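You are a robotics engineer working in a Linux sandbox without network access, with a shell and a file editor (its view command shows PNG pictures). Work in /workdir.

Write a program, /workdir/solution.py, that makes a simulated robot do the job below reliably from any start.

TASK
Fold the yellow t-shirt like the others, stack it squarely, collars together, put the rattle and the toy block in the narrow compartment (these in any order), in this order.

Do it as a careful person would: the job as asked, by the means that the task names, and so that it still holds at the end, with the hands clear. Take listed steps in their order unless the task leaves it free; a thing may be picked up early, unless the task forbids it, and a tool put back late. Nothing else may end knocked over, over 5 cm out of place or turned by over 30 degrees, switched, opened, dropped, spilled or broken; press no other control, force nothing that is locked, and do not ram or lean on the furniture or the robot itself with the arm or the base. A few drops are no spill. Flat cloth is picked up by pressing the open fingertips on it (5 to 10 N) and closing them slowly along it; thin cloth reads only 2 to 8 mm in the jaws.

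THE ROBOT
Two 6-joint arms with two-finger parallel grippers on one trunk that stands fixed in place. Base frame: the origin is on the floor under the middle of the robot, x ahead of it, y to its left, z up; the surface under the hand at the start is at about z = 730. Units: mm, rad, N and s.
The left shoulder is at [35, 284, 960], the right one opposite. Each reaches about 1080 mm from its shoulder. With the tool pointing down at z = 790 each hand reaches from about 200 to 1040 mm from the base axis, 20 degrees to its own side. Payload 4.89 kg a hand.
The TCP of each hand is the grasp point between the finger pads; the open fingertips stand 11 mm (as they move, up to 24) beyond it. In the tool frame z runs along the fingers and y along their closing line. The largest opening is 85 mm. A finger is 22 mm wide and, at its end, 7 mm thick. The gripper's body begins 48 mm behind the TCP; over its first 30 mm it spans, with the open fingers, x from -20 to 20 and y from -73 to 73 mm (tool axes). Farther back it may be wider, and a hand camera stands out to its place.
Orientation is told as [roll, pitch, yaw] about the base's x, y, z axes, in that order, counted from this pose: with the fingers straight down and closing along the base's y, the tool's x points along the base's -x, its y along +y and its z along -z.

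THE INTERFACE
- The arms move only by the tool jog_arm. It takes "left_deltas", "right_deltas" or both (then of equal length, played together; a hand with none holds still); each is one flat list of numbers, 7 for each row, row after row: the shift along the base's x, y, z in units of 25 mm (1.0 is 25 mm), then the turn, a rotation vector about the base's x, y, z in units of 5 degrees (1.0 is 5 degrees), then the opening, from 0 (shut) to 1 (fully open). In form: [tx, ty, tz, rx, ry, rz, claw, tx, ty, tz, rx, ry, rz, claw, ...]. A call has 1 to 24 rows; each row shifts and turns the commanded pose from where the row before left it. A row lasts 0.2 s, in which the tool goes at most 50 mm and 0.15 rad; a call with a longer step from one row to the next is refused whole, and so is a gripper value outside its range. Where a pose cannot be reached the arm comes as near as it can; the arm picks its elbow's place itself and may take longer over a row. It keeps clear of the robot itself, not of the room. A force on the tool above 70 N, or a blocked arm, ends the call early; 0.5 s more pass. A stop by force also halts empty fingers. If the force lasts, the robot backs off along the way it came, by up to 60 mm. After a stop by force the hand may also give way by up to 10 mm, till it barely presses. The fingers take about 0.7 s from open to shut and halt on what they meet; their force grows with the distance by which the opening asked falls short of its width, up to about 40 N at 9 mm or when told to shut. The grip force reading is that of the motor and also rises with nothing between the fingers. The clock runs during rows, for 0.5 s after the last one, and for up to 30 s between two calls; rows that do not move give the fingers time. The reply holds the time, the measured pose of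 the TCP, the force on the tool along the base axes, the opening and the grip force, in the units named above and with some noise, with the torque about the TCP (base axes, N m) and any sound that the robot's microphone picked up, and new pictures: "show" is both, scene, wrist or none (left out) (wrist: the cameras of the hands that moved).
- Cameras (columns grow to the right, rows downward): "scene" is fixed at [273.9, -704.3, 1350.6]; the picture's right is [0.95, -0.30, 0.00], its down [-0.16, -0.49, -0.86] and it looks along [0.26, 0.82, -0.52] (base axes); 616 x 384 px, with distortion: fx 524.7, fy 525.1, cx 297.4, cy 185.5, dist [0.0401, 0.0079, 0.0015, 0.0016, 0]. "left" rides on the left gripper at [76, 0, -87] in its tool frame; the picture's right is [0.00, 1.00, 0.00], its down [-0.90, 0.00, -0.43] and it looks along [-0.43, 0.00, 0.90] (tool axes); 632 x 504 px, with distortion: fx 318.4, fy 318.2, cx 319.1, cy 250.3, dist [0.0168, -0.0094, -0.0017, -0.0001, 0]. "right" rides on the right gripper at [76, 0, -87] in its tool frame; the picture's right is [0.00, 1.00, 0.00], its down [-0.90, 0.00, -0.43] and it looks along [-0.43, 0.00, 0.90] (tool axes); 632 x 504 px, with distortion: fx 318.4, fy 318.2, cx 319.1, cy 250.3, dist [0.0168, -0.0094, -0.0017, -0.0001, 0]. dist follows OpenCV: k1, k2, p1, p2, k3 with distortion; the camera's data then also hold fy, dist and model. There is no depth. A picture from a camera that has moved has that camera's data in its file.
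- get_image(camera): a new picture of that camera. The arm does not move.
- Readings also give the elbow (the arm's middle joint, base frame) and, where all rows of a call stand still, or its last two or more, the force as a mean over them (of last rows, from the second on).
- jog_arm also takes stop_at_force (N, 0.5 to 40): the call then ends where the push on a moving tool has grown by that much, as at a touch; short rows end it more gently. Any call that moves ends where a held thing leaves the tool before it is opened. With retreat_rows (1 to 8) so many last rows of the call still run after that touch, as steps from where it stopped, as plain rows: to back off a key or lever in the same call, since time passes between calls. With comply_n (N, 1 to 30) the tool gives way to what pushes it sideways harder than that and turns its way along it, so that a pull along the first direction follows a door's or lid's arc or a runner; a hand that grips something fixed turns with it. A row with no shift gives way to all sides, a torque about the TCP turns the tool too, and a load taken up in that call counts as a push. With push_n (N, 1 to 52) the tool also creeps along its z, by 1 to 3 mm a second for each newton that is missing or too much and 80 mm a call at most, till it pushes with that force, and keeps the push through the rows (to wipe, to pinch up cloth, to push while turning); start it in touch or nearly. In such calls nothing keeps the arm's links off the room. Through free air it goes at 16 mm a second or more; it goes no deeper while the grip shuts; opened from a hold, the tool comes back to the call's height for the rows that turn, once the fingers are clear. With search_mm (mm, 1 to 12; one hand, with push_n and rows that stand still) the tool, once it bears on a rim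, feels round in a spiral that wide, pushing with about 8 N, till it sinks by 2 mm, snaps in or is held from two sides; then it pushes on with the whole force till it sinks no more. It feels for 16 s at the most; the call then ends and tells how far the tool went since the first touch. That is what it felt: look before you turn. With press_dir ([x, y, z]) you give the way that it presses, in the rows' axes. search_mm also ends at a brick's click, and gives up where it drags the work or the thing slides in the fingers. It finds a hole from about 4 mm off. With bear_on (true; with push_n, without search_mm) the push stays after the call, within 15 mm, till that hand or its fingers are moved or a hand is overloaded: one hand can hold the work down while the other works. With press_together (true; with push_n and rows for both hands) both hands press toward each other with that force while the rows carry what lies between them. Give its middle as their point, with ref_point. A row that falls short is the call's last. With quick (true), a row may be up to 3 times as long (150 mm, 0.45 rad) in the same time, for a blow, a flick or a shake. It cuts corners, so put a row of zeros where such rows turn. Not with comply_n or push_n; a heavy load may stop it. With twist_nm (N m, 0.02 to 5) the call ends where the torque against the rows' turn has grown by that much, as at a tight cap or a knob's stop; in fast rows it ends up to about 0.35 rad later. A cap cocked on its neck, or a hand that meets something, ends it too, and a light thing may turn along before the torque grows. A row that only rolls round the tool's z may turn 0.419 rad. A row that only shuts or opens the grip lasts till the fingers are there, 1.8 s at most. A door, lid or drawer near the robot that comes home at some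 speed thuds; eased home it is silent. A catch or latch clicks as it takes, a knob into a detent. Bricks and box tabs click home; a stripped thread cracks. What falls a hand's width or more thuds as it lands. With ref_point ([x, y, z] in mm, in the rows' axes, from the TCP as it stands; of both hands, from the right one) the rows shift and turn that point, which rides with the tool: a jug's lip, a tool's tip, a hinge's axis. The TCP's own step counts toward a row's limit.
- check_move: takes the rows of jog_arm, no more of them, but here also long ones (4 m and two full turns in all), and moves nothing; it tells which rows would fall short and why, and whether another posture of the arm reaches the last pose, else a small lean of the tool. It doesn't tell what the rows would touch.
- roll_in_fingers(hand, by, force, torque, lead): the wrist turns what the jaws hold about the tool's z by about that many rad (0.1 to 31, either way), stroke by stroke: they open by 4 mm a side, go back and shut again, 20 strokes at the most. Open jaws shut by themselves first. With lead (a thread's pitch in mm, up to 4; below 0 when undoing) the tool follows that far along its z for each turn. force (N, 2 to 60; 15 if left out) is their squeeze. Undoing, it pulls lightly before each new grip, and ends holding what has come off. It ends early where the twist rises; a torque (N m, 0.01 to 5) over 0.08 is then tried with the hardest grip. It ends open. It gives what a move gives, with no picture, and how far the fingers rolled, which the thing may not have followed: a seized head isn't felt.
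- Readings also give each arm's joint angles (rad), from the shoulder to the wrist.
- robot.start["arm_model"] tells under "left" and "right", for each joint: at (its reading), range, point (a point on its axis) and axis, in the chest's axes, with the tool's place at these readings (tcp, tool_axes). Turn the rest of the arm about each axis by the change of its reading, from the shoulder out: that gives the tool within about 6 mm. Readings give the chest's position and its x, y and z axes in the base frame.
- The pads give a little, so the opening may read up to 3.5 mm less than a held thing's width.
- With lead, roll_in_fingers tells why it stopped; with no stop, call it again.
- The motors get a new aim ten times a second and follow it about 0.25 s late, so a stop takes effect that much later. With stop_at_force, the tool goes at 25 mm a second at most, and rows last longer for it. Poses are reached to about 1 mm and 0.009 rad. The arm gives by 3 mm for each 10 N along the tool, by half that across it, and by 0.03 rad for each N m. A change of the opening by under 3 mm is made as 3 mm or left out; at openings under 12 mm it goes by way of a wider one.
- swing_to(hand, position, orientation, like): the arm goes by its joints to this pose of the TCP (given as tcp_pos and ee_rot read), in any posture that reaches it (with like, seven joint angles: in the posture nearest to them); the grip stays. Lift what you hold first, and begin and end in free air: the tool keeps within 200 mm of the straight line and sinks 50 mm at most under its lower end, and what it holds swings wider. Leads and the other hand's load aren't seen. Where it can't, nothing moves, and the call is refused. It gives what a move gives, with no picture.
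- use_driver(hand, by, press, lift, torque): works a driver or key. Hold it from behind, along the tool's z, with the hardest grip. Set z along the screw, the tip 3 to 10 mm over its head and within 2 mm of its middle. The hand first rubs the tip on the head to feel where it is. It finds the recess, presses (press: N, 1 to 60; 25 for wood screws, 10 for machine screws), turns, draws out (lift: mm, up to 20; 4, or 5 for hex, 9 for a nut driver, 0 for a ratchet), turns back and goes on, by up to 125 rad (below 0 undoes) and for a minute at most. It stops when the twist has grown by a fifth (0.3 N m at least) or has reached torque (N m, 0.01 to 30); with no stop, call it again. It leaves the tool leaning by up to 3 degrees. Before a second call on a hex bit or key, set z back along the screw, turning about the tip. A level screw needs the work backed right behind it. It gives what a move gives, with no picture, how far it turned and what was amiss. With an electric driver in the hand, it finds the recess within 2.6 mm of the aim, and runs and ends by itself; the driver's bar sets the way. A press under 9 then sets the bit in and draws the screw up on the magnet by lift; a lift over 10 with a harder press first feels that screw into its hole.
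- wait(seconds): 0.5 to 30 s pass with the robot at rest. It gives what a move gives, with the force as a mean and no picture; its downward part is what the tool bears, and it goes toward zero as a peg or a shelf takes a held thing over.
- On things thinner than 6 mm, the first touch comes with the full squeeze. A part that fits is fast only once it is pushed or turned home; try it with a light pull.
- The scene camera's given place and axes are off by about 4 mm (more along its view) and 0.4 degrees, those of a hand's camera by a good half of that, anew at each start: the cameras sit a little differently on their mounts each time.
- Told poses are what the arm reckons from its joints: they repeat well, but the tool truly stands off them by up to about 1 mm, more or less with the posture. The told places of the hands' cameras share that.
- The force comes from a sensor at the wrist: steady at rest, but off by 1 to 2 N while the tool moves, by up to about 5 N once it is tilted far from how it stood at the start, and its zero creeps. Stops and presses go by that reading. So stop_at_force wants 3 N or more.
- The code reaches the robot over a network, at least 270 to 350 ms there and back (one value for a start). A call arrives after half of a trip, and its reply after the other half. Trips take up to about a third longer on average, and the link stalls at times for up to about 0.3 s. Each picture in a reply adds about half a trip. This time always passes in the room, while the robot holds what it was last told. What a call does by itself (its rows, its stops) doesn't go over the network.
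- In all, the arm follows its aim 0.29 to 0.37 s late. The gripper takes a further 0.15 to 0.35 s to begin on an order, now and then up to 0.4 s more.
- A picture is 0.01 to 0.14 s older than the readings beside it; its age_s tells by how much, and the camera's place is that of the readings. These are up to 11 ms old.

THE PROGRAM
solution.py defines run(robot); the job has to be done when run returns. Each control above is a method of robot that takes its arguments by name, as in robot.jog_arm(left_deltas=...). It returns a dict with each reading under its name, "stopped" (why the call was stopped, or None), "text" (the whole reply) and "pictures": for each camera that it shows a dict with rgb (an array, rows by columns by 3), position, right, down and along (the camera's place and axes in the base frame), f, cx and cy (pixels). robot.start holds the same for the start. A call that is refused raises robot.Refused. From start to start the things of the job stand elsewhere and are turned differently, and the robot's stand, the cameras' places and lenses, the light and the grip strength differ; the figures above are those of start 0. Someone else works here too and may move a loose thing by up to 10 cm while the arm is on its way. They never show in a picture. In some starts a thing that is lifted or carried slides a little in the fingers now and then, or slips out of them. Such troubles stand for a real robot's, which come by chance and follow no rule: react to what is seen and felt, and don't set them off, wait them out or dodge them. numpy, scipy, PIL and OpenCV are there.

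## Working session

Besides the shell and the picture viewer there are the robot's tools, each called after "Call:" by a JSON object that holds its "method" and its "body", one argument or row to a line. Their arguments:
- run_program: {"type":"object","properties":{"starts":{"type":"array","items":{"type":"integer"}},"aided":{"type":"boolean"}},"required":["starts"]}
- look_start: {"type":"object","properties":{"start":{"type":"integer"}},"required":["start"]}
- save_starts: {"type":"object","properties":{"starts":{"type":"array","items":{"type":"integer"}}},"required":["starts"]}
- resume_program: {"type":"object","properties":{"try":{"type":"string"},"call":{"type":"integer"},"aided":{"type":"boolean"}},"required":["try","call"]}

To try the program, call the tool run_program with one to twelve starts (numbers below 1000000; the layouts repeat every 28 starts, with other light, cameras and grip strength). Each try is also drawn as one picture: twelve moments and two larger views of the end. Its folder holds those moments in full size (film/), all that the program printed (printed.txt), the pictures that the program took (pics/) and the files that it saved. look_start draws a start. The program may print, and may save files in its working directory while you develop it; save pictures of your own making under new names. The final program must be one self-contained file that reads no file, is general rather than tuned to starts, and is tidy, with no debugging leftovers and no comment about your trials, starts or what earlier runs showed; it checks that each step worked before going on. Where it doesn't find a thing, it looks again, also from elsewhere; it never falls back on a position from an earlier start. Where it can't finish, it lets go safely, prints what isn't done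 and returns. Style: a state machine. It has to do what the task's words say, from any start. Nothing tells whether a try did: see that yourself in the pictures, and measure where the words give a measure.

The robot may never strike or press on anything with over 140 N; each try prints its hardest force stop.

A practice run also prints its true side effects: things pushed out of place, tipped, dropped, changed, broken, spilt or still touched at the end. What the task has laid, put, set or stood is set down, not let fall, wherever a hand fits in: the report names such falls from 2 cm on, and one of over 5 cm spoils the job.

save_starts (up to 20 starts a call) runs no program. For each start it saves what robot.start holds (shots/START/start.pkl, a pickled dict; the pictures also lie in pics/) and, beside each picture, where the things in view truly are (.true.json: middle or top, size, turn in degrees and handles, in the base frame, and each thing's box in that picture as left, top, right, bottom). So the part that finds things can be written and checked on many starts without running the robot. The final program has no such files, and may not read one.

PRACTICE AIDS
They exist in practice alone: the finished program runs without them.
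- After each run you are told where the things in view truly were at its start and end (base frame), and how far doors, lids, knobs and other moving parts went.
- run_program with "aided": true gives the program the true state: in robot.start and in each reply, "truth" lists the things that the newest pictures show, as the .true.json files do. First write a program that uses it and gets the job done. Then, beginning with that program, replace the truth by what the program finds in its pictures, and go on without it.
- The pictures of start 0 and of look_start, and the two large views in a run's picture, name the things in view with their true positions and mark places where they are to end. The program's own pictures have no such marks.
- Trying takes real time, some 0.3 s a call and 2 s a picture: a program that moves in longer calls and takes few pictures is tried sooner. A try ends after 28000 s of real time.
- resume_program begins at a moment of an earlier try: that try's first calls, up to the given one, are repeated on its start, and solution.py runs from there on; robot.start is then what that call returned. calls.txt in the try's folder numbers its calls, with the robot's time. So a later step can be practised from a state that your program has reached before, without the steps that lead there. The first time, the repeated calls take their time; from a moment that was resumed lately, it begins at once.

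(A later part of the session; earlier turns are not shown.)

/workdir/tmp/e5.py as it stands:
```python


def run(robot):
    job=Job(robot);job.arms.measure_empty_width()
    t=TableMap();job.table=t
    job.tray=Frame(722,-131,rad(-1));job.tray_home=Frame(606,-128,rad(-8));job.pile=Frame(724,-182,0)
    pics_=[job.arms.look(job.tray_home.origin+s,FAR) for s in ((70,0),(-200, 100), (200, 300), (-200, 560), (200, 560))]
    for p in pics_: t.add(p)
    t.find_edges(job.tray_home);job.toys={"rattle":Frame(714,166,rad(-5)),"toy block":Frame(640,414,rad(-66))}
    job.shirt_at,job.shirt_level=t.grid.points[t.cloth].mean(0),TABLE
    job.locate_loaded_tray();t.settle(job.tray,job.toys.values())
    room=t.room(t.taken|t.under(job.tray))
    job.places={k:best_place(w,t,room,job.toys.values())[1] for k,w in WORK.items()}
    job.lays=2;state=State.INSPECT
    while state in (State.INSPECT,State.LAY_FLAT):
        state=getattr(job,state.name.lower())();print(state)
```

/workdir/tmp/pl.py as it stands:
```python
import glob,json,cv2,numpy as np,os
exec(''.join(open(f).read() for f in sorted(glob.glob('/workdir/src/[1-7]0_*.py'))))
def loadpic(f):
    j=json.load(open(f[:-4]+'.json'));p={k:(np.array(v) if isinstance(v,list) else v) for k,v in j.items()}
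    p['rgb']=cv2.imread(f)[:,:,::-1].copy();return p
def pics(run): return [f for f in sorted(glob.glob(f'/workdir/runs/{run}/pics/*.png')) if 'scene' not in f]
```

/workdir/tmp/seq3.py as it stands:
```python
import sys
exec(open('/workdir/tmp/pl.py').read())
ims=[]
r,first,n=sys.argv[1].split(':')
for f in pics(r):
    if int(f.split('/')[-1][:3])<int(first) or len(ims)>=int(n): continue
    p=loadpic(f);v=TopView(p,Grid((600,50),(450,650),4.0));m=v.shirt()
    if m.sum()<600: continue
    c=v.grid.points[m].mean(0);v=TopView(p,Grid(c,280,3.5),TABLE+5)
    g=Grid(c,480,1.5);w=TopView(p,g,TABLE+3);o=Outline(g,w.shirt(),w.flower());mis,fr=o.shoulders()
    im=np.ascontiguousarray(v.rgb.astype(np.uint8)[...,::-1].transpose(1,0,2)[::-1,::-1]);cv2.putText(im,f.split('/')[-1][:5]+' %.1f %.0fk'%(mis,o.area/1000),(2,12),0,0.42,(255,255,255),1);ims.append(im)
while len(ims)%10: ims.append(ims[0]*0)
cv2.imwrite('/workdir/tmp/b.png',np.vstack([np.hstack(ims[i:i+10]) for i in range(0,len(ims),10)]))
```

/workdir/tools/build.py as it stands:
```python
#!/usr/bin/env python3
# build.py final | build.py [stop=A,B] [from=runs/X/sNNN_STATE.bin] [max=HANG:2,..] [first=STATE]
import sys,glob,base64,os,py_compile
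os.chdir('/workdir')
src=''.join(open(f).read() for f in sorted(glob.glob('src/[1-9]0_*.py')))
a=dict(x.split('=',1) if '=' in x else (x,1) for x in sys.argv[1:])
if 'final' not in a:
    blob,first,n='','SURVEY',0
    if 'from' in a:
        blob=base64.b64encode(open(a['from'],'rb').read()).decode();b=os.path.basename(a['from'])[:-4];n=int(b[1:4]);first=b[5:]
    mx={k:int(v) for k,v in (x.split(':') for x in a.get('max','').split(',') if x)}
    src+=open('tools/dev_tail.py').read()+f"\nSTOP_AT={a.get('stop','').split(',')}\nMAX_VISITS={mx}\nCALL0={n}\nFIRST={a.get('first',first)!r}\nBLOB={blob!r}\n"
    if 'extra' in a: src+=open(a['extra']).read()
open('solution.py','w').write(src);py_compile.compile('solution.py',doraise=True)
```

Call:
{"method": "resume_program", "body": {
  "try": "055_start576",
  "call": 261
}}

```text
start 576: the program ran to its end; ended at 884 s after 31 calls; force stops 0; side effects: gift tray was pushed out of place; picture: runs/056_start576/film.png
truly, at the start (base frame, mm): baby t-shirt middle [323.0, -119.0, 753.0], its own corners (two of the hem, then the upper outer ends) [[378.0, -69.0, 765.0], [361.0, -220.0, 732.0], [225.0, -121.0, 731.0], [363.0, -48.0, 757.0]], the middle of its top edge [376.0, -58.0, 732.0], 26% lying open; rattle middle [626.0, 160.0, 748.0], turned -4.0 degrees; narrow compartment top [621.0, -19.0, 735.0], turned -98.0 degrees; toy block middle [581.0, 311.0, 750.0], turned -66.0 degrees; square plate middle [550.0, 590.0, 738.0], turned -90.0 degrees; folded baby t-shirt middle [601.0, -180.0, 765.0], turned -97.0 degrees; folded baby t-shirt middle [598.0, -182.0, 745.0], turned -99.0 degrees; leaflet middle [779.0, 690.0, 863.0], turned -90.0 degrees; gift tray middle [606.0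, -128.0, 743.0], turned -98.0 degrees; boxwood sprig middle [543.0, 740.0, 798.0], turned -90.0 degrees; pink spray rose middle [545.0, 803.0, 801.0], turned -90.0 degrees; billy button flower middle [490.0, 773.0, 769.0], turned -90.0 degrees; napkin middle [313.0, 598.0, 748.0], its own corners [[339.0, 619.0, 731.0], [376.0, 553.0, 769.0], [311.0, 561.0, 781.0], [296.0, 687.0, 731.0]], 15% lying open
truly, at the end (base frame, mm): baby t-shirt middle [434.0, 217.0, 738.0], its own corners (two of the hem, then the upper outer ends) [[620.0, 284.0, 732.0], [552.0, 72.0, 732.0], [299.0, 82.0, 739.0], [415.0, 354.0, 735.0]], the middle of its top edge [297.0, 283.0, 732.0], 79% lying open; rattle middle [714.0, 166.0, 748.0], turned -5.0 degrees; narrow compartment top [724.0, -21.0, 735.0], turned -91.0 degrees; toy block middle [640.0, 414.0, 750.0], turned -66.0 degrees
State.LAY_FLAT
State.INSPECT
State.HANG
```

```bash
cd /workdir && python3 tools/build.py final; sed -i 's/Grid(c,280,3.5)/Grid(c,280,1.6)/;s/%10/%4/;s/i+10/i+4/;s/,10)\]/,4)]/' tmp/seq3.py; ls runs/056_start576/pics | grep png | tr '\n' ' '; python3 - <<'E'
import subprocess,glob
fs=sorted(glob.glob('/workdir/runs/056_start576/pics/*.png'))
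subprocess.run(['python3','tmp/seq3.py','056_start576:%s:4'%fs[-2].split('/')[-1][:3]])
E
```

```text
313_left.png 318_right.png 321_left.png 323_left.png 325_left.png 328_left.png 331_right.png 334_left.png 346_left.png 
```

View /workdir/tmp/b.png

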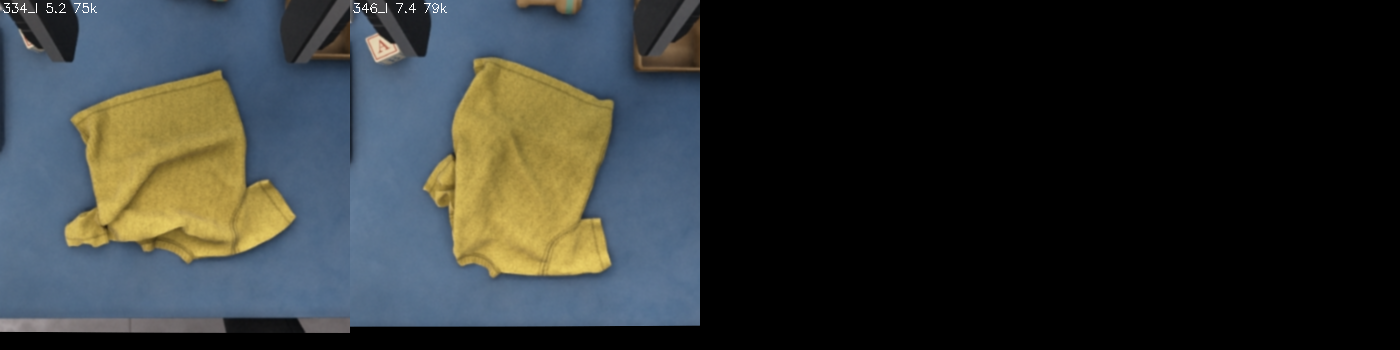

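```bash
cd /workdir && awk '$1>177 && $4=="get_image"{print $1}' runs/055_start576/calls.txt | sed -n '12,20p' | tr '\n' ' '; python3 tools/build.py final && cat tmp/e5.py >> solution.py && sed -i 's/job.lays=2;state/LAY_GRIPS[:]=[(42,88),(62,125),(62,125)];state/' solution.py; tail -4 solution.py
```

```text
228 239 250 261 269 280 288 299 310     job.places={k:best_place(w,t,room,job.toys.values())[1] for k,w in WORK.items()}
    LAY_GRIPS[:]=[(42,88),(62,125),(62,125)];state=State.INSPECT
    while state in (State.INSPECT,State.LAY_FLAT):
        state=getattr(job,state.name.lower())();print(state)
```

Call:
{"method": "resume_program", "body": {
  "try": "055_start576",
  "call": 299
}}

```text
start 576: the program crashed; ended at 1021 s after 35 calls; force stops 0; side effects: gift tray was pushed out of place; picture: runs/057_start576/film.png
truly, at the start (base frame, mm): baby t-shirt middle [323.0, -119.0, 753.0], its own corners (two of the hem, then the upper outer ends) [[378.0, -69.0, 765.0], [361.0, -220.0, 732.0], [225.0, -121.0, 731.0], [363.0, -48.0, 757.0]], the middle of its top edge [376.0, -58.0, 732.0], 26% lying open; rattle middle [626.0, 160.0, 748.0], turned -4.0 degrees; narrow compartment top [621.0, -19.0, 735.0], turned -98.0 degrees; toy block middle [581.0, 311.0, 750.0], turned -66.0 degrees; square plate middle [550.0, 590.0, 738.0], turned -90.0 degrees; folded baby t-shirt middle [601.0, -180.0, 765.0], turned -97.0 degrees; folded baby t-shirt middle [598.0, -182.0, 745.0], turned -99.0 degrees; leaflet middle [779.0, 690.0, 863.0], turned -90.0 degrees; gift tray middle [606.0, -128.0, 743.0], turned -98.0 degrees; boxwood sprig middle [543.0, 740.0, 798.0], turned -90.0 degrees; pink spray rose middle [545.0, 803.0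, 801.0], turned -90.0 degrees; billy button flower middle [490.0, 773.0, 769.0], turned -90.0 degrees; napkin middle [313.0, 598.0, 748.0], its own corners [[339.0, 619.0, 731.0], [376.0, 553.0, 769.0], [311.0, 561.0, 781.0], [296.0, 687.0, 731.0]], 15% lying open
truly, at the end (base frame, mm): baby t-shirt middle [412.0, 214.0, 736.0], its own corners (two of the hem, then the upper outer ends) [[563.0, 260.0, 739.0], [590.0, 112.0, 745.0], [350.0, 91.0, 734.0], [338.0, 381.0, 743.0]], the middle of its top edge [257.0, 197.0, 736.0], 82% lying open; rattle middle [714.0, 166.0, 748.0], turned -5.0 degrees; narrow compartment top [724.0, -21.0, 735.0], turned -91.0 degrees; toy block middle [640.0, 414.0, 750.0], turned -66.0 degrees; napkin middle [313.0, 598.0, 748.0], its own corners [[339.0, 619.0, 731.0], [376.0, 553.0, 769.0], [311.0, 561.0, 781.0], [296.0, 687.0, 731.0]], 15% lying open; square plate middle [550.0, 590.0, 738.0], turned -90.0 degrees
State.LAY_FLAT
State.INSPECT
State.LAY_FLAT
Traceback (most recent call last):
  File "solution.py", line 1718, in run
    state=getattr(job,state.name.lower())();print(state)
  File "solution.py", line 1546, in lay_flat
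    self.arms.pinch(plan)
    ~~~~~~~~~~~~~~~^^^^^^
  File "solution.py", line 466, in pinch
    raise Missed("the cloth was missed")
<run_path>.Missed: the cloth was missed
```

```bash
cd /workdir && ls bak && diff bak/final_1815.py bak/final_1950.py; wc -l src/*.py
```

```text
final_1550.py
final_1650.py
final_1715.py
final_1815.py
final_1950.py
sol_038.py
src_0940
src_1350
src_1545
src_1550
src_1715
916a917,918
> # Where the shoulders are taken for one lay after the other; a grip near the collar lets a bunched sleeve fall free.
> LAY_GRIPS = [(62, 125), (62, 125), (42, 85), (62, 125)]
947c949
< def lay_flat_move(shirt, place):
---
> def lay_flat_move(shirt, place, grip):
948a951
>     down, out = grip
954,956c957,959
<         way = [(350, 1115), (350, 1080), (113, 800), (59, LAID)]
<         stops = [(shirt.at(120, t * 121), 1000, 0.0)] + [(place.at(s, side * 121), z, turn) for s, z in way]
<         carries[hand] = Carry(shirt.at(62, t * 125), shirt.angle - t * rad(25), stops, slack=rad(15), z=TABLE + 30)
---
>         way = [(350, 1177 - down), (350, 1142 - down), (down + 51, 800), (down - 3, LAID)]
>         stops = [(shirt.at(120, t * (out - 4)), 1000, 0.0)] + [(place.at(s, side * (out - 4)), z, turn) for s, z in way]
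>         carries[hand] = Carry(shirt.at(down, t * out), shirt.angle - t * rad(25), stops, slack=rad(15), z=TABLE + 30)
1102c1105,1106
< MOST_VISITS = collections.defaultdict(lambda: 12, {State.SURVEY: 4, State.INSPECT: 48, State.HANG: 20, State.SPREAD: 32})
---
> MOST_VISITS = collections.defaultdict(lambda: 12, {State.SURVEY: 4, State.INSPECT: 48, State.HANG: 20, State.SPREAD: 32,
>                                                    State.LAY_FLAT: 20})
1457c1461,1463
<         return State.LAY_FLAT if self.lays < 2 and best_plan(lay_flat_move(self.shirt, self.places["flat"])) else State.HANG
---
>         if self.lays < len(LAY_GRIPS) and best_plan(lay_flat_move(self.shirt, self.places["flat"], LAY_GRIPS[self.lays])):
>             return State.LAY_FLAT
>         return State.HANG
1539c1545
<         plan = self.planned(lay_flat_move(self.shirt, self.places["flat"]))
---
>         plan = self.planned(lay_flat_move(self.shirt, self.places["flat"], LAY_GRIPS[self.lays]))
   74 src/10_base.py
  251 src/20_arm.py
  160 src/30_motion.py
  307 src/40_vision.py
  119 src/50_shirt.py
  186 src/60_moves.py
  605 src/70_job.py
 1702 total
```

```bash
cd /workdir && cat src/70_job.py
```

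```text
# ---------------------------------------------------------------- the job

State = enum.Enum("State", "SURVEY MAKE_ROOM INSPECT HANG TRAIL SPREAD LAY_FLAT FOLD_SIDES FOLD_HALF STACK "
                           "SMOOTH CHECK_STACK RETURN_TRAY PUT_TOYS DONE")
SPREADING = (State.INSPECT, State.HANG, State.TRAIL, State.SPREAD, State.LAY_FLAT)
FOLDING = (State.FOLD_SIDES, State.FOLD_HALF)
STACKING = (State.STACK, State.CHECK_STACK)
MOST_VISITS = collections.defaultdict(lambda: 12, {State.SURVEY: 4, State.INSPECT: 48, State.HANG: 20, State.SPREAD: 32,
                                                   State.LAY_FLAT: 20})
CLOSE, FAR = 330.0, 470.0
SEARCH_POINTS = [(750, -250), (750, 200), (500, -250), (500, 200), (1000, -250), (1000, 200), (750, 600)]


class Job:
    """The state machine. Each state is the method of its name and returns the state that follows."""

    def __init__(self, robot):
        self.arms, self.visits, self.misses = Arms(robot), collections.Counter(), 0
        self.table = self.tray = self.tray_home = self.pile = self.places = None
        self.toys, self.toys_to_put, self.toys_carried = {}, list(TOY_SOLIDS), set()
        self.outline = self.shirt = self.shirt_at = self.shirt_level = None
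        self.grips_tried, self.lays, self.sides_to_fold, self.stacked = [], 0, [], False

    def run(self, state=State.SURVEY):
        while state is not State.DONE:
            self.visits[state] += 1
            if self.visits[state] > MOST_VISITS[state]:
                state = self.give_up(state)
                continue
            try:
                state = getattr(self, state.name.lower())()
                self.misses, self.arms.doubted_camera = 0, None
            except Setback as setback:
                state = self.recover(state, setback)
        self.finish()

    # ---- finding things

    def locate_tray(self, pictures=()):
        """Looks at the tray and the pile from above, searching for them if need be."""
        guesses = [self.pile.origin] if self.pile else [glimpse_pile(picture) for picture in pictures]
        for point in [guess for guess in guesses if guess is not None] + SEARCH_POINTS:
            for aim in ((70, 40), (70, 40), (110, 0)):
                picture = self.arms.look(np.add(point, aim), 440)
                glimpsed = glimpse_pile(picture)
                if glimpsed is None:
                    break
                pile = find_pile(picture, glimpsed) if distance(glimpsed, point) < 70 else None
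                tray = pile and find_tray(picture, [Frame(*pile.at(0, t), pile.angle) for t in (52, -52)], False)
                if tray:
                    self.pile, self.tray = pile, tray
                    return picture
                point = glimpsed
        raise NotFound("the tray with the pile isn't found")

    def locate_loaded_tray(self):
        """Looks at the tray while the yellow shirt may hide the pile."""
        shifts = Grid((20, 20), 100, 40).points.reshape(-1, 2)
        for aim in ((60, 60), (0, 0), (120, 150)):
            picture = self.arms.look(self.tray.origin + aim, 440)
            tray = find_tray(picture, [self.tray.moved(shift) for shift in shifts], self.shirt_level > TABLE)
            if tray:
                self.note_tray_at(tray)
                return picture
        raise NotFound("the tray isn't found")

    def note_tray_at(self, tray):
        if self.shirt_level > TABLE:
            self.shirt_at = tray.place(self.tray.local(self.shirt_at))
        self.pile, self.tray = self.pile_with(tray), tray

    def pile_with(self, tray):
        return Frame(*tray.place(self.tray.local(self.pile.origin)), self.pile.angle + tray.angle - self.tray.angle)

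    def narrow_side(self):
        return -np.sign(self.tray.local(self.pile.origin)[1])

    def can_pinch_at(self, point):
        """Whether the fingers meet nothing there but cloth and the table."""
        return point[0] > self.table.front + 16 and (np.abs(self.tray.local(point)) > (145, 185)).any()

    def on_free_table(self):
        outside_tray = self.table.room(self.table.under(self.tray))
        return lambda points: (self.table.inside(points) > 4) & (outside_tray(points) > 5)

    def locate_toy(self, name):
        """Looks for the toy where it was and all round, and closely where a picture shows a part of it."""
        near = [self.toys[name].origin] if name in self.toys else []
        around = [(self.table.front + u, self.tray.origin[1] + v) for u in (560, 330) for v in (380, 80, 620)]
        looks = [(point, CLOSE) for point in near] + [(point, FAR) for point in near + around]
        while looks:
            point, height = looks.pop(0)
            picture = self.arms.look(np.add(point, (30, 0)), height)
            found = find_toys(picture, point, 400, self.on_free_table())
            self.toys.update({other: frame for other, (_, frame) in found.items()})
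            if name in found:
                return
            glimpsed = find_toys(picture, point, 400, self.on_free_table(), wholly=False)
            if name in glimpsed and height == FAR:
                looks.insert(0, (glimpsed[name][1].origin, CLOSE))
        raise NotFound(f"the {name} isn't found")

    def observe(self, ahead=110, thickness=3):
        """Finds the shirt's outline, with as many pictures as it takes to see all of it."""
        grid = Grid(self.shirt_at, 480, 1.5)
        known, mask, flower = (np.zeros(grid.points.shape[:2], bool) for _ in range(3))
        aims = [self.shirt_at + shift for shift in ((ahead, 0), (100, -250), (100, 250), (330, 0), (-80, 0))]
        for _ in range(6):
            view = TopView(self.arms.look(aims.pop(0), FAR), grid, self.shirt_level + thickness)
            mask |= view.shirt() & ~known
            flower |= view.flower() & ~known
            known |= view.seen
            hidden = grown(mask, 5) & ~known
            if hidden.sum() > 12:
                aims.insert(0, grid.points[part_with_most(hidden, hidden)].mean(0) + (70, 0))
            elif mask.any():
                self.outline = Outline(grid, part_with_most(closed(mask, 5), mask), flower)
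                self.shirt_at = self.outline.centre
                return self.outline
            if not aims:
                break
        raise NotFound("the shirt isn't found")

    def planned(self, alternatives):
        """The best plan that the hands can get to; after misses, the next best."""
        plans = [plan for _, plan in ranked_plans(alternatives)
                 if self.arms.routes_to({hand: poses[0] for hand, poses in plan.items()}, parked=True)]
        if not plans:
            raise Setback("the hands can't get there")
        return plans[self.misses // 2 % len(plans)]

    # ---- making room

    def survey(self):
        pictures = [self.arms.robot.start["pictures"][hand] for hand in ("right", "left")] if self.pile is None else []
        self.arms.measure_empty_width()
        pictures.append(self.locate_tray(pictures))
        self.tray_home = self.tray_home or self.tray
        for shift in ((-200, 100), (200, 300), (-200, 560), (200, 560)):
            pictures.append(self.arms.look(self.tray.origin + shift, FAR))
        self.table = TableMap()
        for picture in pictures:
            self.table.add(picture)
        self.table.find_edges(self.tray)
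        middle = self.tray.origin + (0, 250)
        sightings = [(score, name, frame) for picture in pictures
                     for name, (score, frame) in find_toys(picture, middle, 420, self.on_free_table()).items()]
        self.toys = {name: frame for _, name, frame in sorted(sightings, key=lambda sighting: sighting[0])}
        for name in TOY_SOLIDS:
            if name not in self.toys:
                self.locate_toy(name)
        self.table.settle(self.tray, self.toys.values())
        if not self.table.cloth.any():
            raise NotFound("the yellow shirt isn't found")
        self.shirt_at, self.shirt_level = self.table.grid.points[self.table.cloth].mean(0), TABLE
        return State.MAKE_ROOM

    def toys_in(self, cells, margin):
        room = self.table.room(cells)
        return [name for name, toy in self.toys.items() if room(footprint(name, toy)).min() < margin]

    def cost_of_sliding(self, goal):
        """What it costs to slide the tray there, with the toys that have to give way; infinite if it can't go."""
        if goal is self.tray:
            return 0.0
        swept, corners = self.table.under(self.tray, goal), goal.place(TRAY[0][:, :2])
        on_table = self.table.front + 15 < corners[:, 0].min() and corners[:, 0].max() < self.table.back - 15
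        free = on_table and not (swept & self.table.taken).any()
        if not free or not best_plan(tray_moves(self.tray, goal, self.narrow_side())):
            return math.inf
        plans = [self.plan_toy(name, self.toys[name].origin, None, self.toys) for name in self.toys_in(swept, 20)]
        giving_way = sum(1 + plan[0] / 3 if plan else math.inf for plan in plans)
        return 1.2 + distance(goal.origin, self.tray.origin) / 300 + giving_way

    def rearrange(self, tray, needed):
        """Takes the toys off the needed cells and out of the tray's way, and slides the tray to its place."""
        swept = self.table.under(self.tray, tray) & (tray is not self.tray)
        for name in sorted(self.toys, key=lambda name: self.toys[name].origin[0]):
            if name in self.toys_in(needed, 35) + self.toys_in(swept, 20):
                self.set_aside(name, needed | swept | self.table.cloth, self.toys[name].origin)
        if tray is not self.tray:
            self.slide_tray(tray)

    def make_room(self):
        """Chooses the places to work at, with the tray where it is or pushed back, and clears them."""
        if self.visits[State.MAKE_ROOM] > 1:
            self.locate_loaded_tray()
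            for name in list(self.toys):
                with contextlib.suppress(Setback):
                    self.locate_toy(name)
        options = []
        for tray in [self.tray] + [Frame(*(self.tray_home.origin + (push, 0)), 0) for push in (50, 90, 120, 150, 175, 195)]:
            sliding = self.cost_of_sliding(tray)
            if sliding < math.inf:
                room = self.table.room(self.table.taken | self.table.under(tray))
                places = {kind: best_place(work, self.table, room, self.toys.values()) for kind, work in WORK.items()}
                options.append((1.5 * sliding + sum(cost for cost, _ in places.values()), tray, places))
        _, tray, places = min(options, key=lambda option: option[0])
        self.places = {kind: frame for kind, (_, frame) in places.items()}
        self.rearrange(tray, self.table.grid.drawn([self.places[kind].place(work.ground) for kind, work in WORK.items()]))
        return State.INSPECT

    def slide_tray(self, goal):
        plan = self.planned(tray_moves(self.tray, goal, self.narrow_side()))
        (hand, (hover, grip, end)), = plan.items()
        self.arms.travel({hand: hover}, opening=0.35)
        self.arms.follow({hand: [backed_off(grip, 30)]})
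        blocked = self.arms.follow({hand: [grip]}, stop_at_force=8)
        if not blocked:
            self.arms.set_jaws([hand], [0.0, 0.0])
        if blocked or not 2 < self.arms.width(hand) < 12:
            self.arms.let_go([hand], 0.35)
            raise Missed("the tray's wall was missed")
        blocked = self.arms.follow({hand: [end]}, stop_at_force=18)
        self.arms.let_go([hand], 0.35)
        if blocked:
            raise Setback("the tray doesn't slide")
        self.note_tray_at(goal)

    # ---- the toys

    def plan_toy(self, name, spot, ways, toys):
        def fits(hand, grip):
            arm, fingers = links(hand, grip), grip[:2] + np.outer([-44, 44], heading(grip[3] + math.pi / 2))
            return all(room(fingers).min() > 12 and clears(arm, room, height) for room, height in obstacles)

        table = self.table
        others = table.grid.drawn([footprint(other, toy) for other, toy in toys.items() if other != name])
        pile = table.grid.drawn([self.pile.place(box(PILE_LENGTH, PILE_WIDTH, 0, 0)[:, :2])])
        obstacles = [(table.room(table.under(self.tray)), 30), (table.room(table.taken | others), 50),
                     (table.room(pile), 90), (table.tall, 320)]
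        return best_plan(toy_moves(name, toys[name], spot, ways, fits))

    def move_toy(self, name, spot, ways, floor):
        """Takes the toy to the spot and sets it down. Returns False if no hand can do that."""
        for _ in range(4):
            toy, plan = self.toys[name], self.plan_toy(name, spot, ways, self.toys)
            if plan is None:
                return False
            (hand, (hover, grip, lifted, over, down)), = plan[1].items()
            self.arms.travel({hand: hover}, opening=1.0)
            found = find_toys(self.arms.picture(hand), toy.origin, 190, self.on_free_table(), wholly=False)
            if name in found:
                self.toys[name] = found[name][1]
            else:
                self.locate_toy(name)
                self.arms.travel({hand: hover}, opening=1.0)
            seen = self.toys[name]
            if distance(seen.origin, toy.origin) < 12 and abs(wrap(seen.angle - toy.angle, math.pi / 2)) < rad(12):
                grip[:2] += seen.origin - toy.origin
                break
        else:
            raise Setback(f"the {name} doesn't keep its place")
        self.arms.opening[hand] = 0.8
        self.arms.follow({hand: [backed_off(grip, 45)]})
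        blocked = self.arms.follow({hand: [grip]}, stop_at_force=8)
        if not blocked:
            self.arms.set_jaws([hand], [0.0, 0.0])
        if blocked or not 20 < self.arms.width(hand) < 60:
            self.arms.let_go([hand], 0.8)
            raise Missed(f"the {name} was missed")
        self.toys_carried.add(name)
        self.carry_toy(name, hand, lifted, over)
        self.set_down(hand, raised(down, down[2] + floor - TABLE))
        return True

    def carry_toy(self, name, hand, lifted, over):
        """Carries the toy low, and by feel near the tray: it may have sunk in the fingers."""
        way = np.linspace(lifted, over, 25)
        near_tray = self.table.room(self.table.under(self.tray))(way[:, :2]) < 75
        turned = way[np.argmax(near_tray) if near_tray.any() else -1]
        turned[3] = over[3]
        in_hand = Frame(*lifted[[0, 1, 3]]).local(self.toys[name].origin)
        angle = self.toys[name].angle - lifted[3]
        try:
            self.arms.carry({hand: [lifted, turned]}, pace=30)
            if near_tray.any() and self.arms.follow({hand: [over]}, pace=25, stop_at_force=4):
                self.arms.carry({hand: [turned]}, pace=30)
                self.set_down(hand, raised(turned, TOY_GRIP_Z - 4))
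                raise Setback(f"the {name} met something on its way")
        finally:
            here = Frame(*self.arms.pose(hand)[[0, 1, 3]])
            self.toys[name] = Frame(*here.place(in_hand), here.angle + angle)
< truncated lines 284-314 >
...y that is still missing there."""
        picture = self.locate_loaded_tray()
        if distance(self.tray.origin, self.tray_home.origin) > 35 and self.visits[State.RETURN_TRAY] < 8:
            return State.RETURN_TRAY
        compartment = Frame(*self.tray.at(0, self.narrow_side() * COMPARTMENT_OFFSET), self.tray.angle)
        inside = {name: s for name, s in find_toys_in(picture, compartment).items() if name in self.toys_carried}
        self.toys = {name: toy for name, toy in self.toys.items() if name not in inside}
        self.toys_to_put = [name for name in dict.fromkeys(self.toys_to_put + list(TOY_SOLIDS)) if name not in inside]
        if not self.toys_to_put:
            return State.DONE
        name = self.toys_to_put[0]
        self.locate_toy(name)
        end = -np.sign(sum(inside.values())) or (1 if name == "rattle" else -1)
        spot = compartment.at(end * (48 if name == "rattle" else 66), 0)
        ways = compartment.angle + np.radians([0, 180, 12, 168, -12, 192] if name == "rattle" else range(0, 360, 30))
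        if self.move_toy(name, spot, ways, TRAY_FLOOR):
            return State.PUT_TOYS
        toy = self.toys[name]
        if name in self.toys_in(self.table.under(self.tray), 45) and not self.plan_toy(name, toy.origin, None, self.toys):
            self.rake_from_tray(name)
        else:
            self.set_aside(name, self.table.under(self.tray), self.tray.at(-150, self.narrow_side() * 270))
        return State.PUT_TOYS

    def rake_from_tray(self, name):
        """Pushes a toy away from the tray's wall, where the fingers don't fit round it."""
        (hand, (hover, start, end)), = self.planned(rake_moves(name, self.toys[name], self.tray)).items()
        self.arms.travel({hand: hover}, opening=0.0)
        self.arms.follow({hand: [backed_off(start, 35)]})
        blocked = self.arms.follow({hand: [start]}, stop_at_force=5) or self.arms.follow({hand: [end]}, stop_at_force=8)
        self.arms.lift_off([hand])
        self.arms.set_jaws([hand], [1.0])
        if blocked:
            raise Missed(f"the {name} can't be pushed clear of the tray")

    # ---- spreading the shirt

    def inspect(self):
        outline = self.observe()
        misfit, self.shirt = outline.shoulders()
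        if misfit > 6.5 or outline.area < 55000:
            self.shirt = None
            return State.HANG
        facing = math.cos(self.shirt.angle - self.places["flat"].angle)
        if outline.shows_print(self.shirt) != (facing < 0):
            return State.HANG
        misfit, whole = outline.whole(self.shirt)
        if misfit < 6 and distance(whole.at(170, 0), self.places["flat"].at(170, 0)) < 45 and facing > 0.95:
            self.shirt, self.sides_to_fold = whole, [-1, 1]
            return State.FOLD_SIDES
        if self.lays < len(LAY_GRIPS) and best_plan(lay_flat_move(self.shirt, self.places["flat"], LAY_GRIPS[self.lays])):
            return State.LAY_FLAT
        return State.HANG

    def hang(self):
        """The right hand takes a corner: of a heap, one that sticks out; of a half-open shirt, the one that hung lowest;
        of an open shirt, one that will bring its back to the top."""
        outline, self.lays = self.outline, 0

        def merit(corner):
            tip, _, sticks_out = corner
            if self.shirt:
                side = 1 if outline.shows_print(self.shirt) else -1
                return -min(distance(tip, self.shirt.at(s, side * t)) for s, t in (SLEEVE_TIP, (LENGTH, HALF_WIDTH)))
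            if self.visits[State.SPREAD]:
                return -self.places["spread"].local(tip)[0]
            return sticks_out + (outline.centre[1] - tip[1]) / 1500 + distance(tip, outline.centre) / 3000

        corners = sorted(outline.corners(), key=merit, reverse=True)
        grips = [(tip + 18 * heading(inward), inward, TABLE) for tip, inward, _ in corners]
        grips = [grip for grip in grips
                 if self.can_pinch_at(grip[0]) and sum(distance(grip[0], tried) < 15 for tried in self.grips_tried) < 2]
        on_pile = outline.points[(np.abs(self.pile.local(outline.points)) < 55).all(1)]
        if len(on_pile):
            grips.append((on_pile[np.argmax(outline.depth_at(on_pile))], self.pile.angle, PILE_TOP - 20))
        for hand in ("right", "left"):
            for grip, inward, level in grips:
                move = trail_move(hand, grip, inward, outline.centre, self.places["trail"], level)
                plan = best_plan([{hand: move}])
                if plan and self.arms.routes_to({hand: plan[1][hand][0]}, parked=True):
                    self.grips_tried.append(grip)
                    self.arms.pinch(plan[1], by_feel=level > TABLE)
                    self.grips_tried.clear()
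                    self.drag_out(hand, plan[1][hand][2:])
                    return State.SPREAD
        raise Setback("no corner of the shirt is in reach")

    def drag_out(self, hand, poses):
        self.shirt_at, self.shirt_level = poses[1][:2], TABLE
        self.arms.carry({hand: poses[:3]}, rest=3)
        self.shirt_at = self.places["trail"].origin
        self.arms.carry({hand: poses[3:]})

    def trail(self):
        """The one hand that holds the shirt drags it out anew."""
        hand = next(hand for hand in HANDS if self.arms.holds(hand))
        self.arms.park([OTHER[hand]])
        here = self.arms.pose(hand)
        for inward in here[3] - SIDE[hand] * np.radians([117, -63]):
            move = trail_move(hand, here[:2], inward, here[:2], self.places["trail"], max(TABLE, here[2] - 110))
            way = move.from_grip(hand, pose_at(here, here[2], here[3]))
            if way:
                self.drag_out(hand, way[1])
                return State.SPREAD
        raise Setback("the shirt can't be dragged out from here")

    def spread(self):
        """The free hand takes the far end of the trail; if that is long enough, both spread the shirt."""
        holder = next(hand for hand in HANDS if self.arms.holds(hand))
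        free, here = OTHER[holder], self.arms.pose(holder)
        outline = self.observe(ahead=60)
        reaches = np.linalg.norm(outline.rim - here[:2], axis=1)
        far = np.argmax(reaches)
        inward = outline.inward(24)[far]
        grip = outline.rim[far] + 17 * heading(inward)
        if reaches.min() > 130 or not self.can_pinch_at(grip):
            self.release()
            raise Setback("the shirt doesn't trail from the hand")
        span = distance(grip, here) - 8
        place = self.places["spread"]
        held = spread_move(holder, here[:2], here[3] - SIDE[holder] * math.pi / 2, span, place).from_grip(holder, here)
        plan = held and agree({holder: [(held[0], [here, here] + held[1])],
                               free: spread_move(free, grip, inward, span, place).ways(free)})
        if span < 240 or not plan:
            self.arms.pinch(self.planned([{free: Carry(grip, inward, [], slack=rad(90), z=TABLE + 30)}]))
            self.arms.let_go([holder])
            return State.TRAIL
        self.arms.pinch({free: plan[1][free]})
        self.shirt_at = place.at(-90, 0)
        self.arms.carry({hand: poses[2:] for hand, poses in plan[1].items()})
        self.arms.let_go(HANDS)
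        return State.INSPECT

    def lay_flat(self):
        plan = self.planned(lay_flat_move(self.shirt, self.places["flat"], LAY_GRIPS[self.lays]))
        self.arms.pinch(plan)
        self.lays += 1
        self.shirt_at = self.places["flat"].at(190, 0)
        self.arms.carry({hand: poses[2:4] for hand, poses in plan.items()}, rest=4)
        self.arms.carry({hand: poses[4:] for hand, poses in plan.items()})
        self.arms.let_go(HANDS)
        return State.INSPECT

    # ---- folding and stacking

    def fold(self, alternatives, opening, pace):
        """Pinches the cloth, lays it over and wipes it flat."""
        plan, self.outline = self.planned(alternatives), None
        self.arms.pinch(plan, opening)
        self.arms.carry({hand: poses[2:-1] for hand, poses in plan.items()}, pace)
        self.arms.set_jaws(plan, [0.45] * 3)
        self.arms.follow({hand: poses[-1:] for hand, poses in plan.items()}, pace=20)
        self.arms.lift_off(plan)

    def fold_sides(self):
        side = self.sides_to_fold[0]
        self.fold(side_fold_move(self.outline or self.observe(), self.shirt, side), opening=0.35, pace=25)
        edge = abs(self.observe().across(self.shirt, 0, LENGTH)[side > 0])
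        if edge > FOLDED_WIDTH / 2 + 18:
            raise Setback("the side didn't stay folded")
        self.sides_to_fold.pop(0)
        return State.FOLD_SIDES if self.sides_to_fold else State.FOLD_HALF

    def fold_half(self):
        strip, length, width = (self.outline or self.observe()).squared(self.shirt)
        if abs(length - LENGTH) > 25 or abs(width - FOLDED_WIDTH) > 24:
            raise Setback("the folded sides are untidy")
        self.fold(half_fold_move(self.outline, strip), opening=0.4, pace=28)
        self.shirt, self.shirt_at = strip, strip.at(-85, 0)
        return State.STACK

    def packet(self):
        """Looks at the folded shirt. Returns its frame, which points to the fold, and its length."""
        self.shirt, length, width = self.observe(ahead=50, thickness=12).squared(self.shirt)
        if abs(length - PILE_LENGTH) > 27 or abs(width - PILE_WIDTH) > 27:
            raise Setback("the folded shirt has the wrong size")
        return self.shirt, length

    def stack(self):
        packet, length = self.packet()
        self.locate_tray()
        self.table.cloth = self.table.grid.drawn([self.outline.rim])
        options = []
        for tray in [self.tray] + [self.tray_home.moved((-x, y)) for x in (0, 60, 120) for y in (0, 60, 120)]:
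            cost = self.cost_of_sliding(tray) + 1.2 * (distance(tray.origin, self.tray_home.origin) > 15)
            if cost < math.inf and not (self.table.under(self.tray, tray) & grown(self.table.cloth, 11)).any():
                plan = best_plan(stack_move(self.outline, packet, length, self.pile_with(tray)))
                options += [(cost + 1.3 * plan[0], tray)] if plan else []
        if not options:
            raise Setback("the pile is out of reach")
        tray = min(options, key=lambda option: option[0])[1]
        if tray is not self.tray:
            self.rearrange(tray, self.table.cloth)
            self.locate_tray()
        self.lay_on_pile(packet, length, self.pile)
        return State.SMOOTH

    def lay_on_pile(self, packet, length, aim):
        plan = self.planned(stack_move(self.outline, packet, length, aim, self.shirt_level))
        self.arms.pinch(plan, opening=0.45, force=7)
        self.arms.carry({hand: poses[2:5] for hand, poses in plan.items()}, pace=30)
        self.arms.carry({hand: poses[5:6] for hand, poses in plan.items()}, pace=30, rest=5)
        self.shirt, self.shirt_at, self.shirt_level = aim.moved(0, math.pi), aim.origin, PILE_TOP
        self.table.cloth[:] = False
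        self.arms.carry({hand: poses[6:] for hand, poses in plan.items()}, pace=25)
        self.arms.let_go(HANDS, 0.45)

    def smooth(self):
        (hand, poses), = self.planned(patting_moves(self.pile)).items()
        self.arms.travel({hand: poses[0]}, opening=0.35)
        self.arms.follow({hand: poses[2:]}, pace=20)
        self.arms.lift_off([hand])
        return State.CHECK_STACK

    def check_stack(self):
        """Measures the shirt against the pile; if its edges are off, it is lifted and laid again."""
        self.locate_loaded_tray()
        packet, length = self.packet()
        if not self.outline.shows_print(Frame(*packet.at(-length / 2, 0), packet.angle)):
            raise Setback("the shirt's front isn't on top")
        if self.outline.bulge(packet, length) > 15:
            raise Setback("something sticks out of the folded shirt")
        local = self.pile.local(self.outline.rim)
        edges_off = np.array([local.min(0), local.max(0)]) - np.outer([-0.5, 0.5], [PILE_LENGTH, PILE_WIDTH])
        turn_off = wrap(packet.angle + math.pi - self.pile.angle)
        if np.abs(edges_off).max() > 23 or abs(turn_off) > rad(11):
            self.lay_on_pile(packet, length, self.pile.moved(self.pile.origin - self.pile.place(edges_off.mean(0) / 2)))
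            return State.SMOOTH
        self.stacked = True
        return State.RETURN_TRAY

    def return_tray(self):
        if self.visits[State.RETURN_TRAY] > 1:
            self.locate_loaded_tray()
        if distance(self.tray.origin, self.tray_home.origin) < 20:
            return State.PUT_TOYS
        self.rearrange(self.tray_home, self.table.cloth)
        return State.RETURN_TRAY

    # ---- when something goes wrong

    def release(self):
        """Lowers whatever the hands hold until it rests, and lets go."""
        hands = [hand for hand in HANDS if self.arms.opening[hand] == 0]
        for hand in hands:
            pose = self.arms.pose(hand)
            low = leaned_into_reach(hand, raised(pose, min(pose[2], LAID)))
            with contextlib.suppress(Setback):
                if self.arms.holds(hand) and low is not None:
                    self.arms.follow({hand: [low]}, stop_at_force=5)
            with contextlib.suppress(Setback):
                self.arms.let_go([hand], 0.75)

    def recover(self, state, setback):
        """Reports a setback and tells the state from which the job goes on."""
        print(f"Setback in {state.name}: {setback}.")
        missed = isinstance(setback, Missed)
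        self.misses += missed
        if isinstance(setback, NotFound):
            self.arms.doubted_camera = OTHER.get(self.arms.doubted_camera, "right")
        if state in SPREADING and state is not State.TRAIL and sum(self.arms.holds(hand) for hand in HANDS) == 1:
            return state if missed else State.TRAIL
        self.release()
        if state is State.PUT_TOYS:
            self.toys_to_put.reverse()
        if state in SPREADING:
            return State.INSPECT
        if state is State.SMOOTH:
            return State.CHECK_STACK
        if state in FOLDING + STACKING and missed or state in STACKING and isinstance(setback, NotFound):
            return state
        if state in FOLDING:
            return State.INSPECT
        return State.MAKE_ROOM if state in STACKING else state

    def give_up(self, state):
        """Leaves out what can't be done, and goes on with what is left."""
        self.release()
        if state in (State.SURVEY, State.PUT_TOYS):
            return State.DONE
        return State.PUT_TOYS if state is State.RETURN_TRAY else State.RETURN_TRAY

    def finish(self):
        with contextlib.suppress(Setback):
            self.arms.park(HANDS)
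        undone = [] if self.stacked else ["folding and stacking the shirt"]
        undone += [f"putting the {name} away" for name in self.toys_to_put]
        print("Not done: " + ", ".join(undone) if undone else "The job is done.")


def run(robot):
    Job(robot).run()
```

```bash
cd /workdir && ls runs/057_start576/pics | grep -v json | tail -12; cat tmp/seq3.py; cat runs/057_start576/printed.txt | tail -20; cat src/60_moves.py | sed -n 1,90p
```

```text
355_right.png
360_right.png
363_left.png
365_left.png
367_left.png
369_left.png
372_right.png
374_right.png
386_left.png
import sys
exec(open('/workdir/tmp/pl.py').read())
ims=[]
r,first,n=sys.argv[1].split(':')
for f in pics(r):
    if int(f.split('/')[-1][:3])<int(first) or len(ims)>=int(n): continue
    p=loadpic(f);v=TopView(p,Grid((600,50),(450,650),4.0));m=v.shirt()
    if m.sum()<600: continue
    c=v.grid.points[m].mean(0);v=TopView(p,Grid(c,280,1.6),TABLE+5)
    g=Grid(c,480,1.5);w=TopView(p,g,TABLE+3);o=Outline(g,w.shirt(),w.flower());mis,fr=o.shoulders()
    im=np.ascontiguousarray(v.rgb.astype(np.uint8)[...,::-1].transpose(1,0,2)[::-1,::-1]);cv2.putText(im,f.split('/')[-1][:5]+' %.1f %.0fk'%(mis,o.area/1000),(2,12),0,0.42,(255,255,255),1);ims.append(im)
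while len(ims)%4: ims.append(ims[0]*0)
cv2.imwrite('/workdir/tmp/b.png',np.vstack([np.hstack(ims[i:i+4]) for i in range(0,len(ims),4)]))
State.LAY_FLAT
State.INSPECT
State.LAY_FLAT
Traceback (most recent call last):
  File "solution.py", line 1718, in run
    state=getattr(job,state.name.lower())();print(state)
  File "solution.py", line 1546, in lay_flat
    self.arms.pinch(plan)
    ~~~~~~~~~~~~~~~^^^^^^
  File "solution.py", line 466, in pinch
    raise Missed("the cloth was missed")
<run_path>.Missed: the cloth was missed
# ---------------------------------------------------------------- the moves that fold

LAID = TABLE + 32
FOLDED_LENGTH, FOLDED_WIDTH = 174.0, 160.0
HEM_TRAVEL, HEM_WIPE, SLEEVE_WIPE = 72.0, 32.0, 45.0
# Where the shoulders are taken for one lay after the other; a grip near the collar lets a bunched sleeve fall free.
LAY_GRIPS = [(62, 125), (62, 125), (42, 85), (62, 125)]
# The ways of a fold, as (share of the distance, share of the height).
ARC = [((1 - math.cos(k * math.pi / 6)) / 2, math.sin(k * math.pi / 6)) for k in range(1, 7)]
PEAK = [(0.02, 0.08), (0.36, 0.92), (0.5, 1), (0.64, 0.92), (0.98, 0.1), (1, 0)]


def fold_stops(start, end, way, height, last_z, wipe):
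    """The stops of a fold. The last one is for the open fingers, which wipe the pinched edge flat."""
    stops = [(start + share * (end - start), TABLE + 27 + share * (last_z - TABLE - 27) + rise * height)
             for share, rise in way]
    return stops + [(end + wipe * (end - start) / distance(start, end), last_z + 2)]


def trail_move(hand, grip, inward, middle, place, level=TABLE):
    """Hangs the shirt from one corner and drags it out in a line, towards the hand's own side."""
    side = SIDE[hand]
    turn = wrap(place.angle - side * rad(69) - inward)
    way = [(-200, 1200), (-200, 1150), (-110, 1050), (40, 900), (170, 780), (200, 770)]
    stops = [(grip, level + 110, 0.0), (middle, 1200, turn)] + [(place.at(0, side * t), z, turn) for t, z in way]
    return Carry(grip, inward + side * rad(27), stops, slack=rad(45), z=level + 30)


def spread_move(hand, grip, inward, span, place):
    """One hand's part in hanging the shirt taut between two far corners and drawing it out."""
    side = SIDE[hand]
    turn = wrap(place.angle - side * math.pi / 2 - inward)
    way = [(-250, 1060), (-250, 1010), (-40, 790), (0, LAID)]
    stops = [(grip, 900, 0.0)] + [(place.at(s, side * span / 2), z, turn) for s, z in way]
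    return Carry(grip, inward, stops, slack=rad(45), z=TABLE + 30)


def lay_flat_move(shirt, place, grip):
    """Lifts the shirt by its shoulders and lays it down hem first; it turns over if it lay collar away."""
    down, out = grip
    flip = 1 if math.cos(place.angle - shirt.angle) > 0 else -1
    turn = wrap(place.angle - shirt.angle, math.pi)
    carries = {}
    for hand, side in SIDE.items():
        t = flip * side
        way = [(350, 1177 - down), (350, 1142 - down), (down + 51, 800), (down - 3, LAID)]
        stops = [(shirt.at(120, t * (out - 4)), 1000, 0.0)] + [(place.at(s, side * (out - 4)), z, turn) for s, z in way]
        carries[hand] = Carry(shirt.at(down, t * out), shirt.angle - t * rad(25), stops, slack=rad(15), z=TABLE + 30)
    return [carries]


def side_fold_move(outline, shirt, side):
    """Folds one side of the shirt, with its sleeve, towards the middle."""
    hem = outline.along(shirt, *sorted((side * 85, side * 110)))[1] - 15
    edge = abs(outline.across(shirt, hem - 10, hem + 5)[side > 0]) - 14
    stops = fold_stops(shirt.at(hem, side * edge), shirt.at(hem, side * (edge - HEM_TRAVEL)), ARC, 44, TABLE + 36, HEM_WIPE)
    corner = Carry(shirt.at(hem, side * edge), shirt.angle + math.pi / 2, stops, slack=rad(15), z=TABLE + 30)
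    s, t = (shirt.local(outline.rim) * [1, side]).T
    tip = np.argmax(t - 0.45 * s)
    s, t = s[tip] + 4, t[tip] - 15
    short = 22 if t < 170 else 0
    start, end = shirt.at(s, side * t), shirt.at(s, side * (FOLDED_WIDTH + short - t))
    stops = fold_stops(start, end, PEAK, 0.78 * (t - FOLDED_WIDTH / 2), TABLE + 38, SLEEVE_WIPE)
    sleeve = Carry(start, shirt.angle + math.pi / 2, stops, slack=rad(45), z=TABLE + 30)
    return [{hand: corner, OTHER[hand]: sleeve} for hand in HANDS]


def half_fold_move(outline, strip):
    """Folds the hem over to the shoulders, or as near to them as the trunk lets the hands come."""
    collar, hem = outline.along(strip, -55, 55)
    right, left = outline.across(strip, hem - 25, hem - 8)
    apart = max(54, (left - right) / 2 - 20)
    ts = (right + left) / 2 + np.array([apart, -apart])
    grips = np.array([(outline.along(strip, t - 12, t + 12)[1] - 9, t) for t in ts])
    ends = strip.place(grips * [-1, 1] + [2 * (collar + FOLDED_LENGTH) + 25, 0])
    room = ends[:, 0].min() - TRUNK_FRONT - 72
    ends += max(0, -room) * heading(strip.angle)
    wipe = np.clip(room, 0, 35)
    return [{hand: Carry(start, strip.angle, fold_stops(start, end, PEAK, 115, TABLE + 45, wipe), z=TABLE + 31)
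             for hand, start, end in zip(HANDS, strip.place(grips), ends)}]


def stack_move(outline, packet, length, pile, level=TABLE):
    """Lifts the folded shirt by its fold and lays it on the pile, collar first. packet points to the fold."""
    flip = 1 if math.cos(pile.angle - packet.angle) > 0 else -1
    turn = wrap(pile.angle - packet.angle, math.pi)
    hang = length - 11
    carries = {}
    for hand, side in SIDE.items():
        t = flip * side * 59
```

```bash
cd /workdir && ls runs/057_start576/pics | grep -v json | tr '\n' ' '; python3 tmp/seq3.py 057_start576:300:8
```

```text
355_right.png 360_right.png 363_left.png 365_left.png 367_left.png 369_left.png 372_right.png 374_right.png 386_left.png 
```

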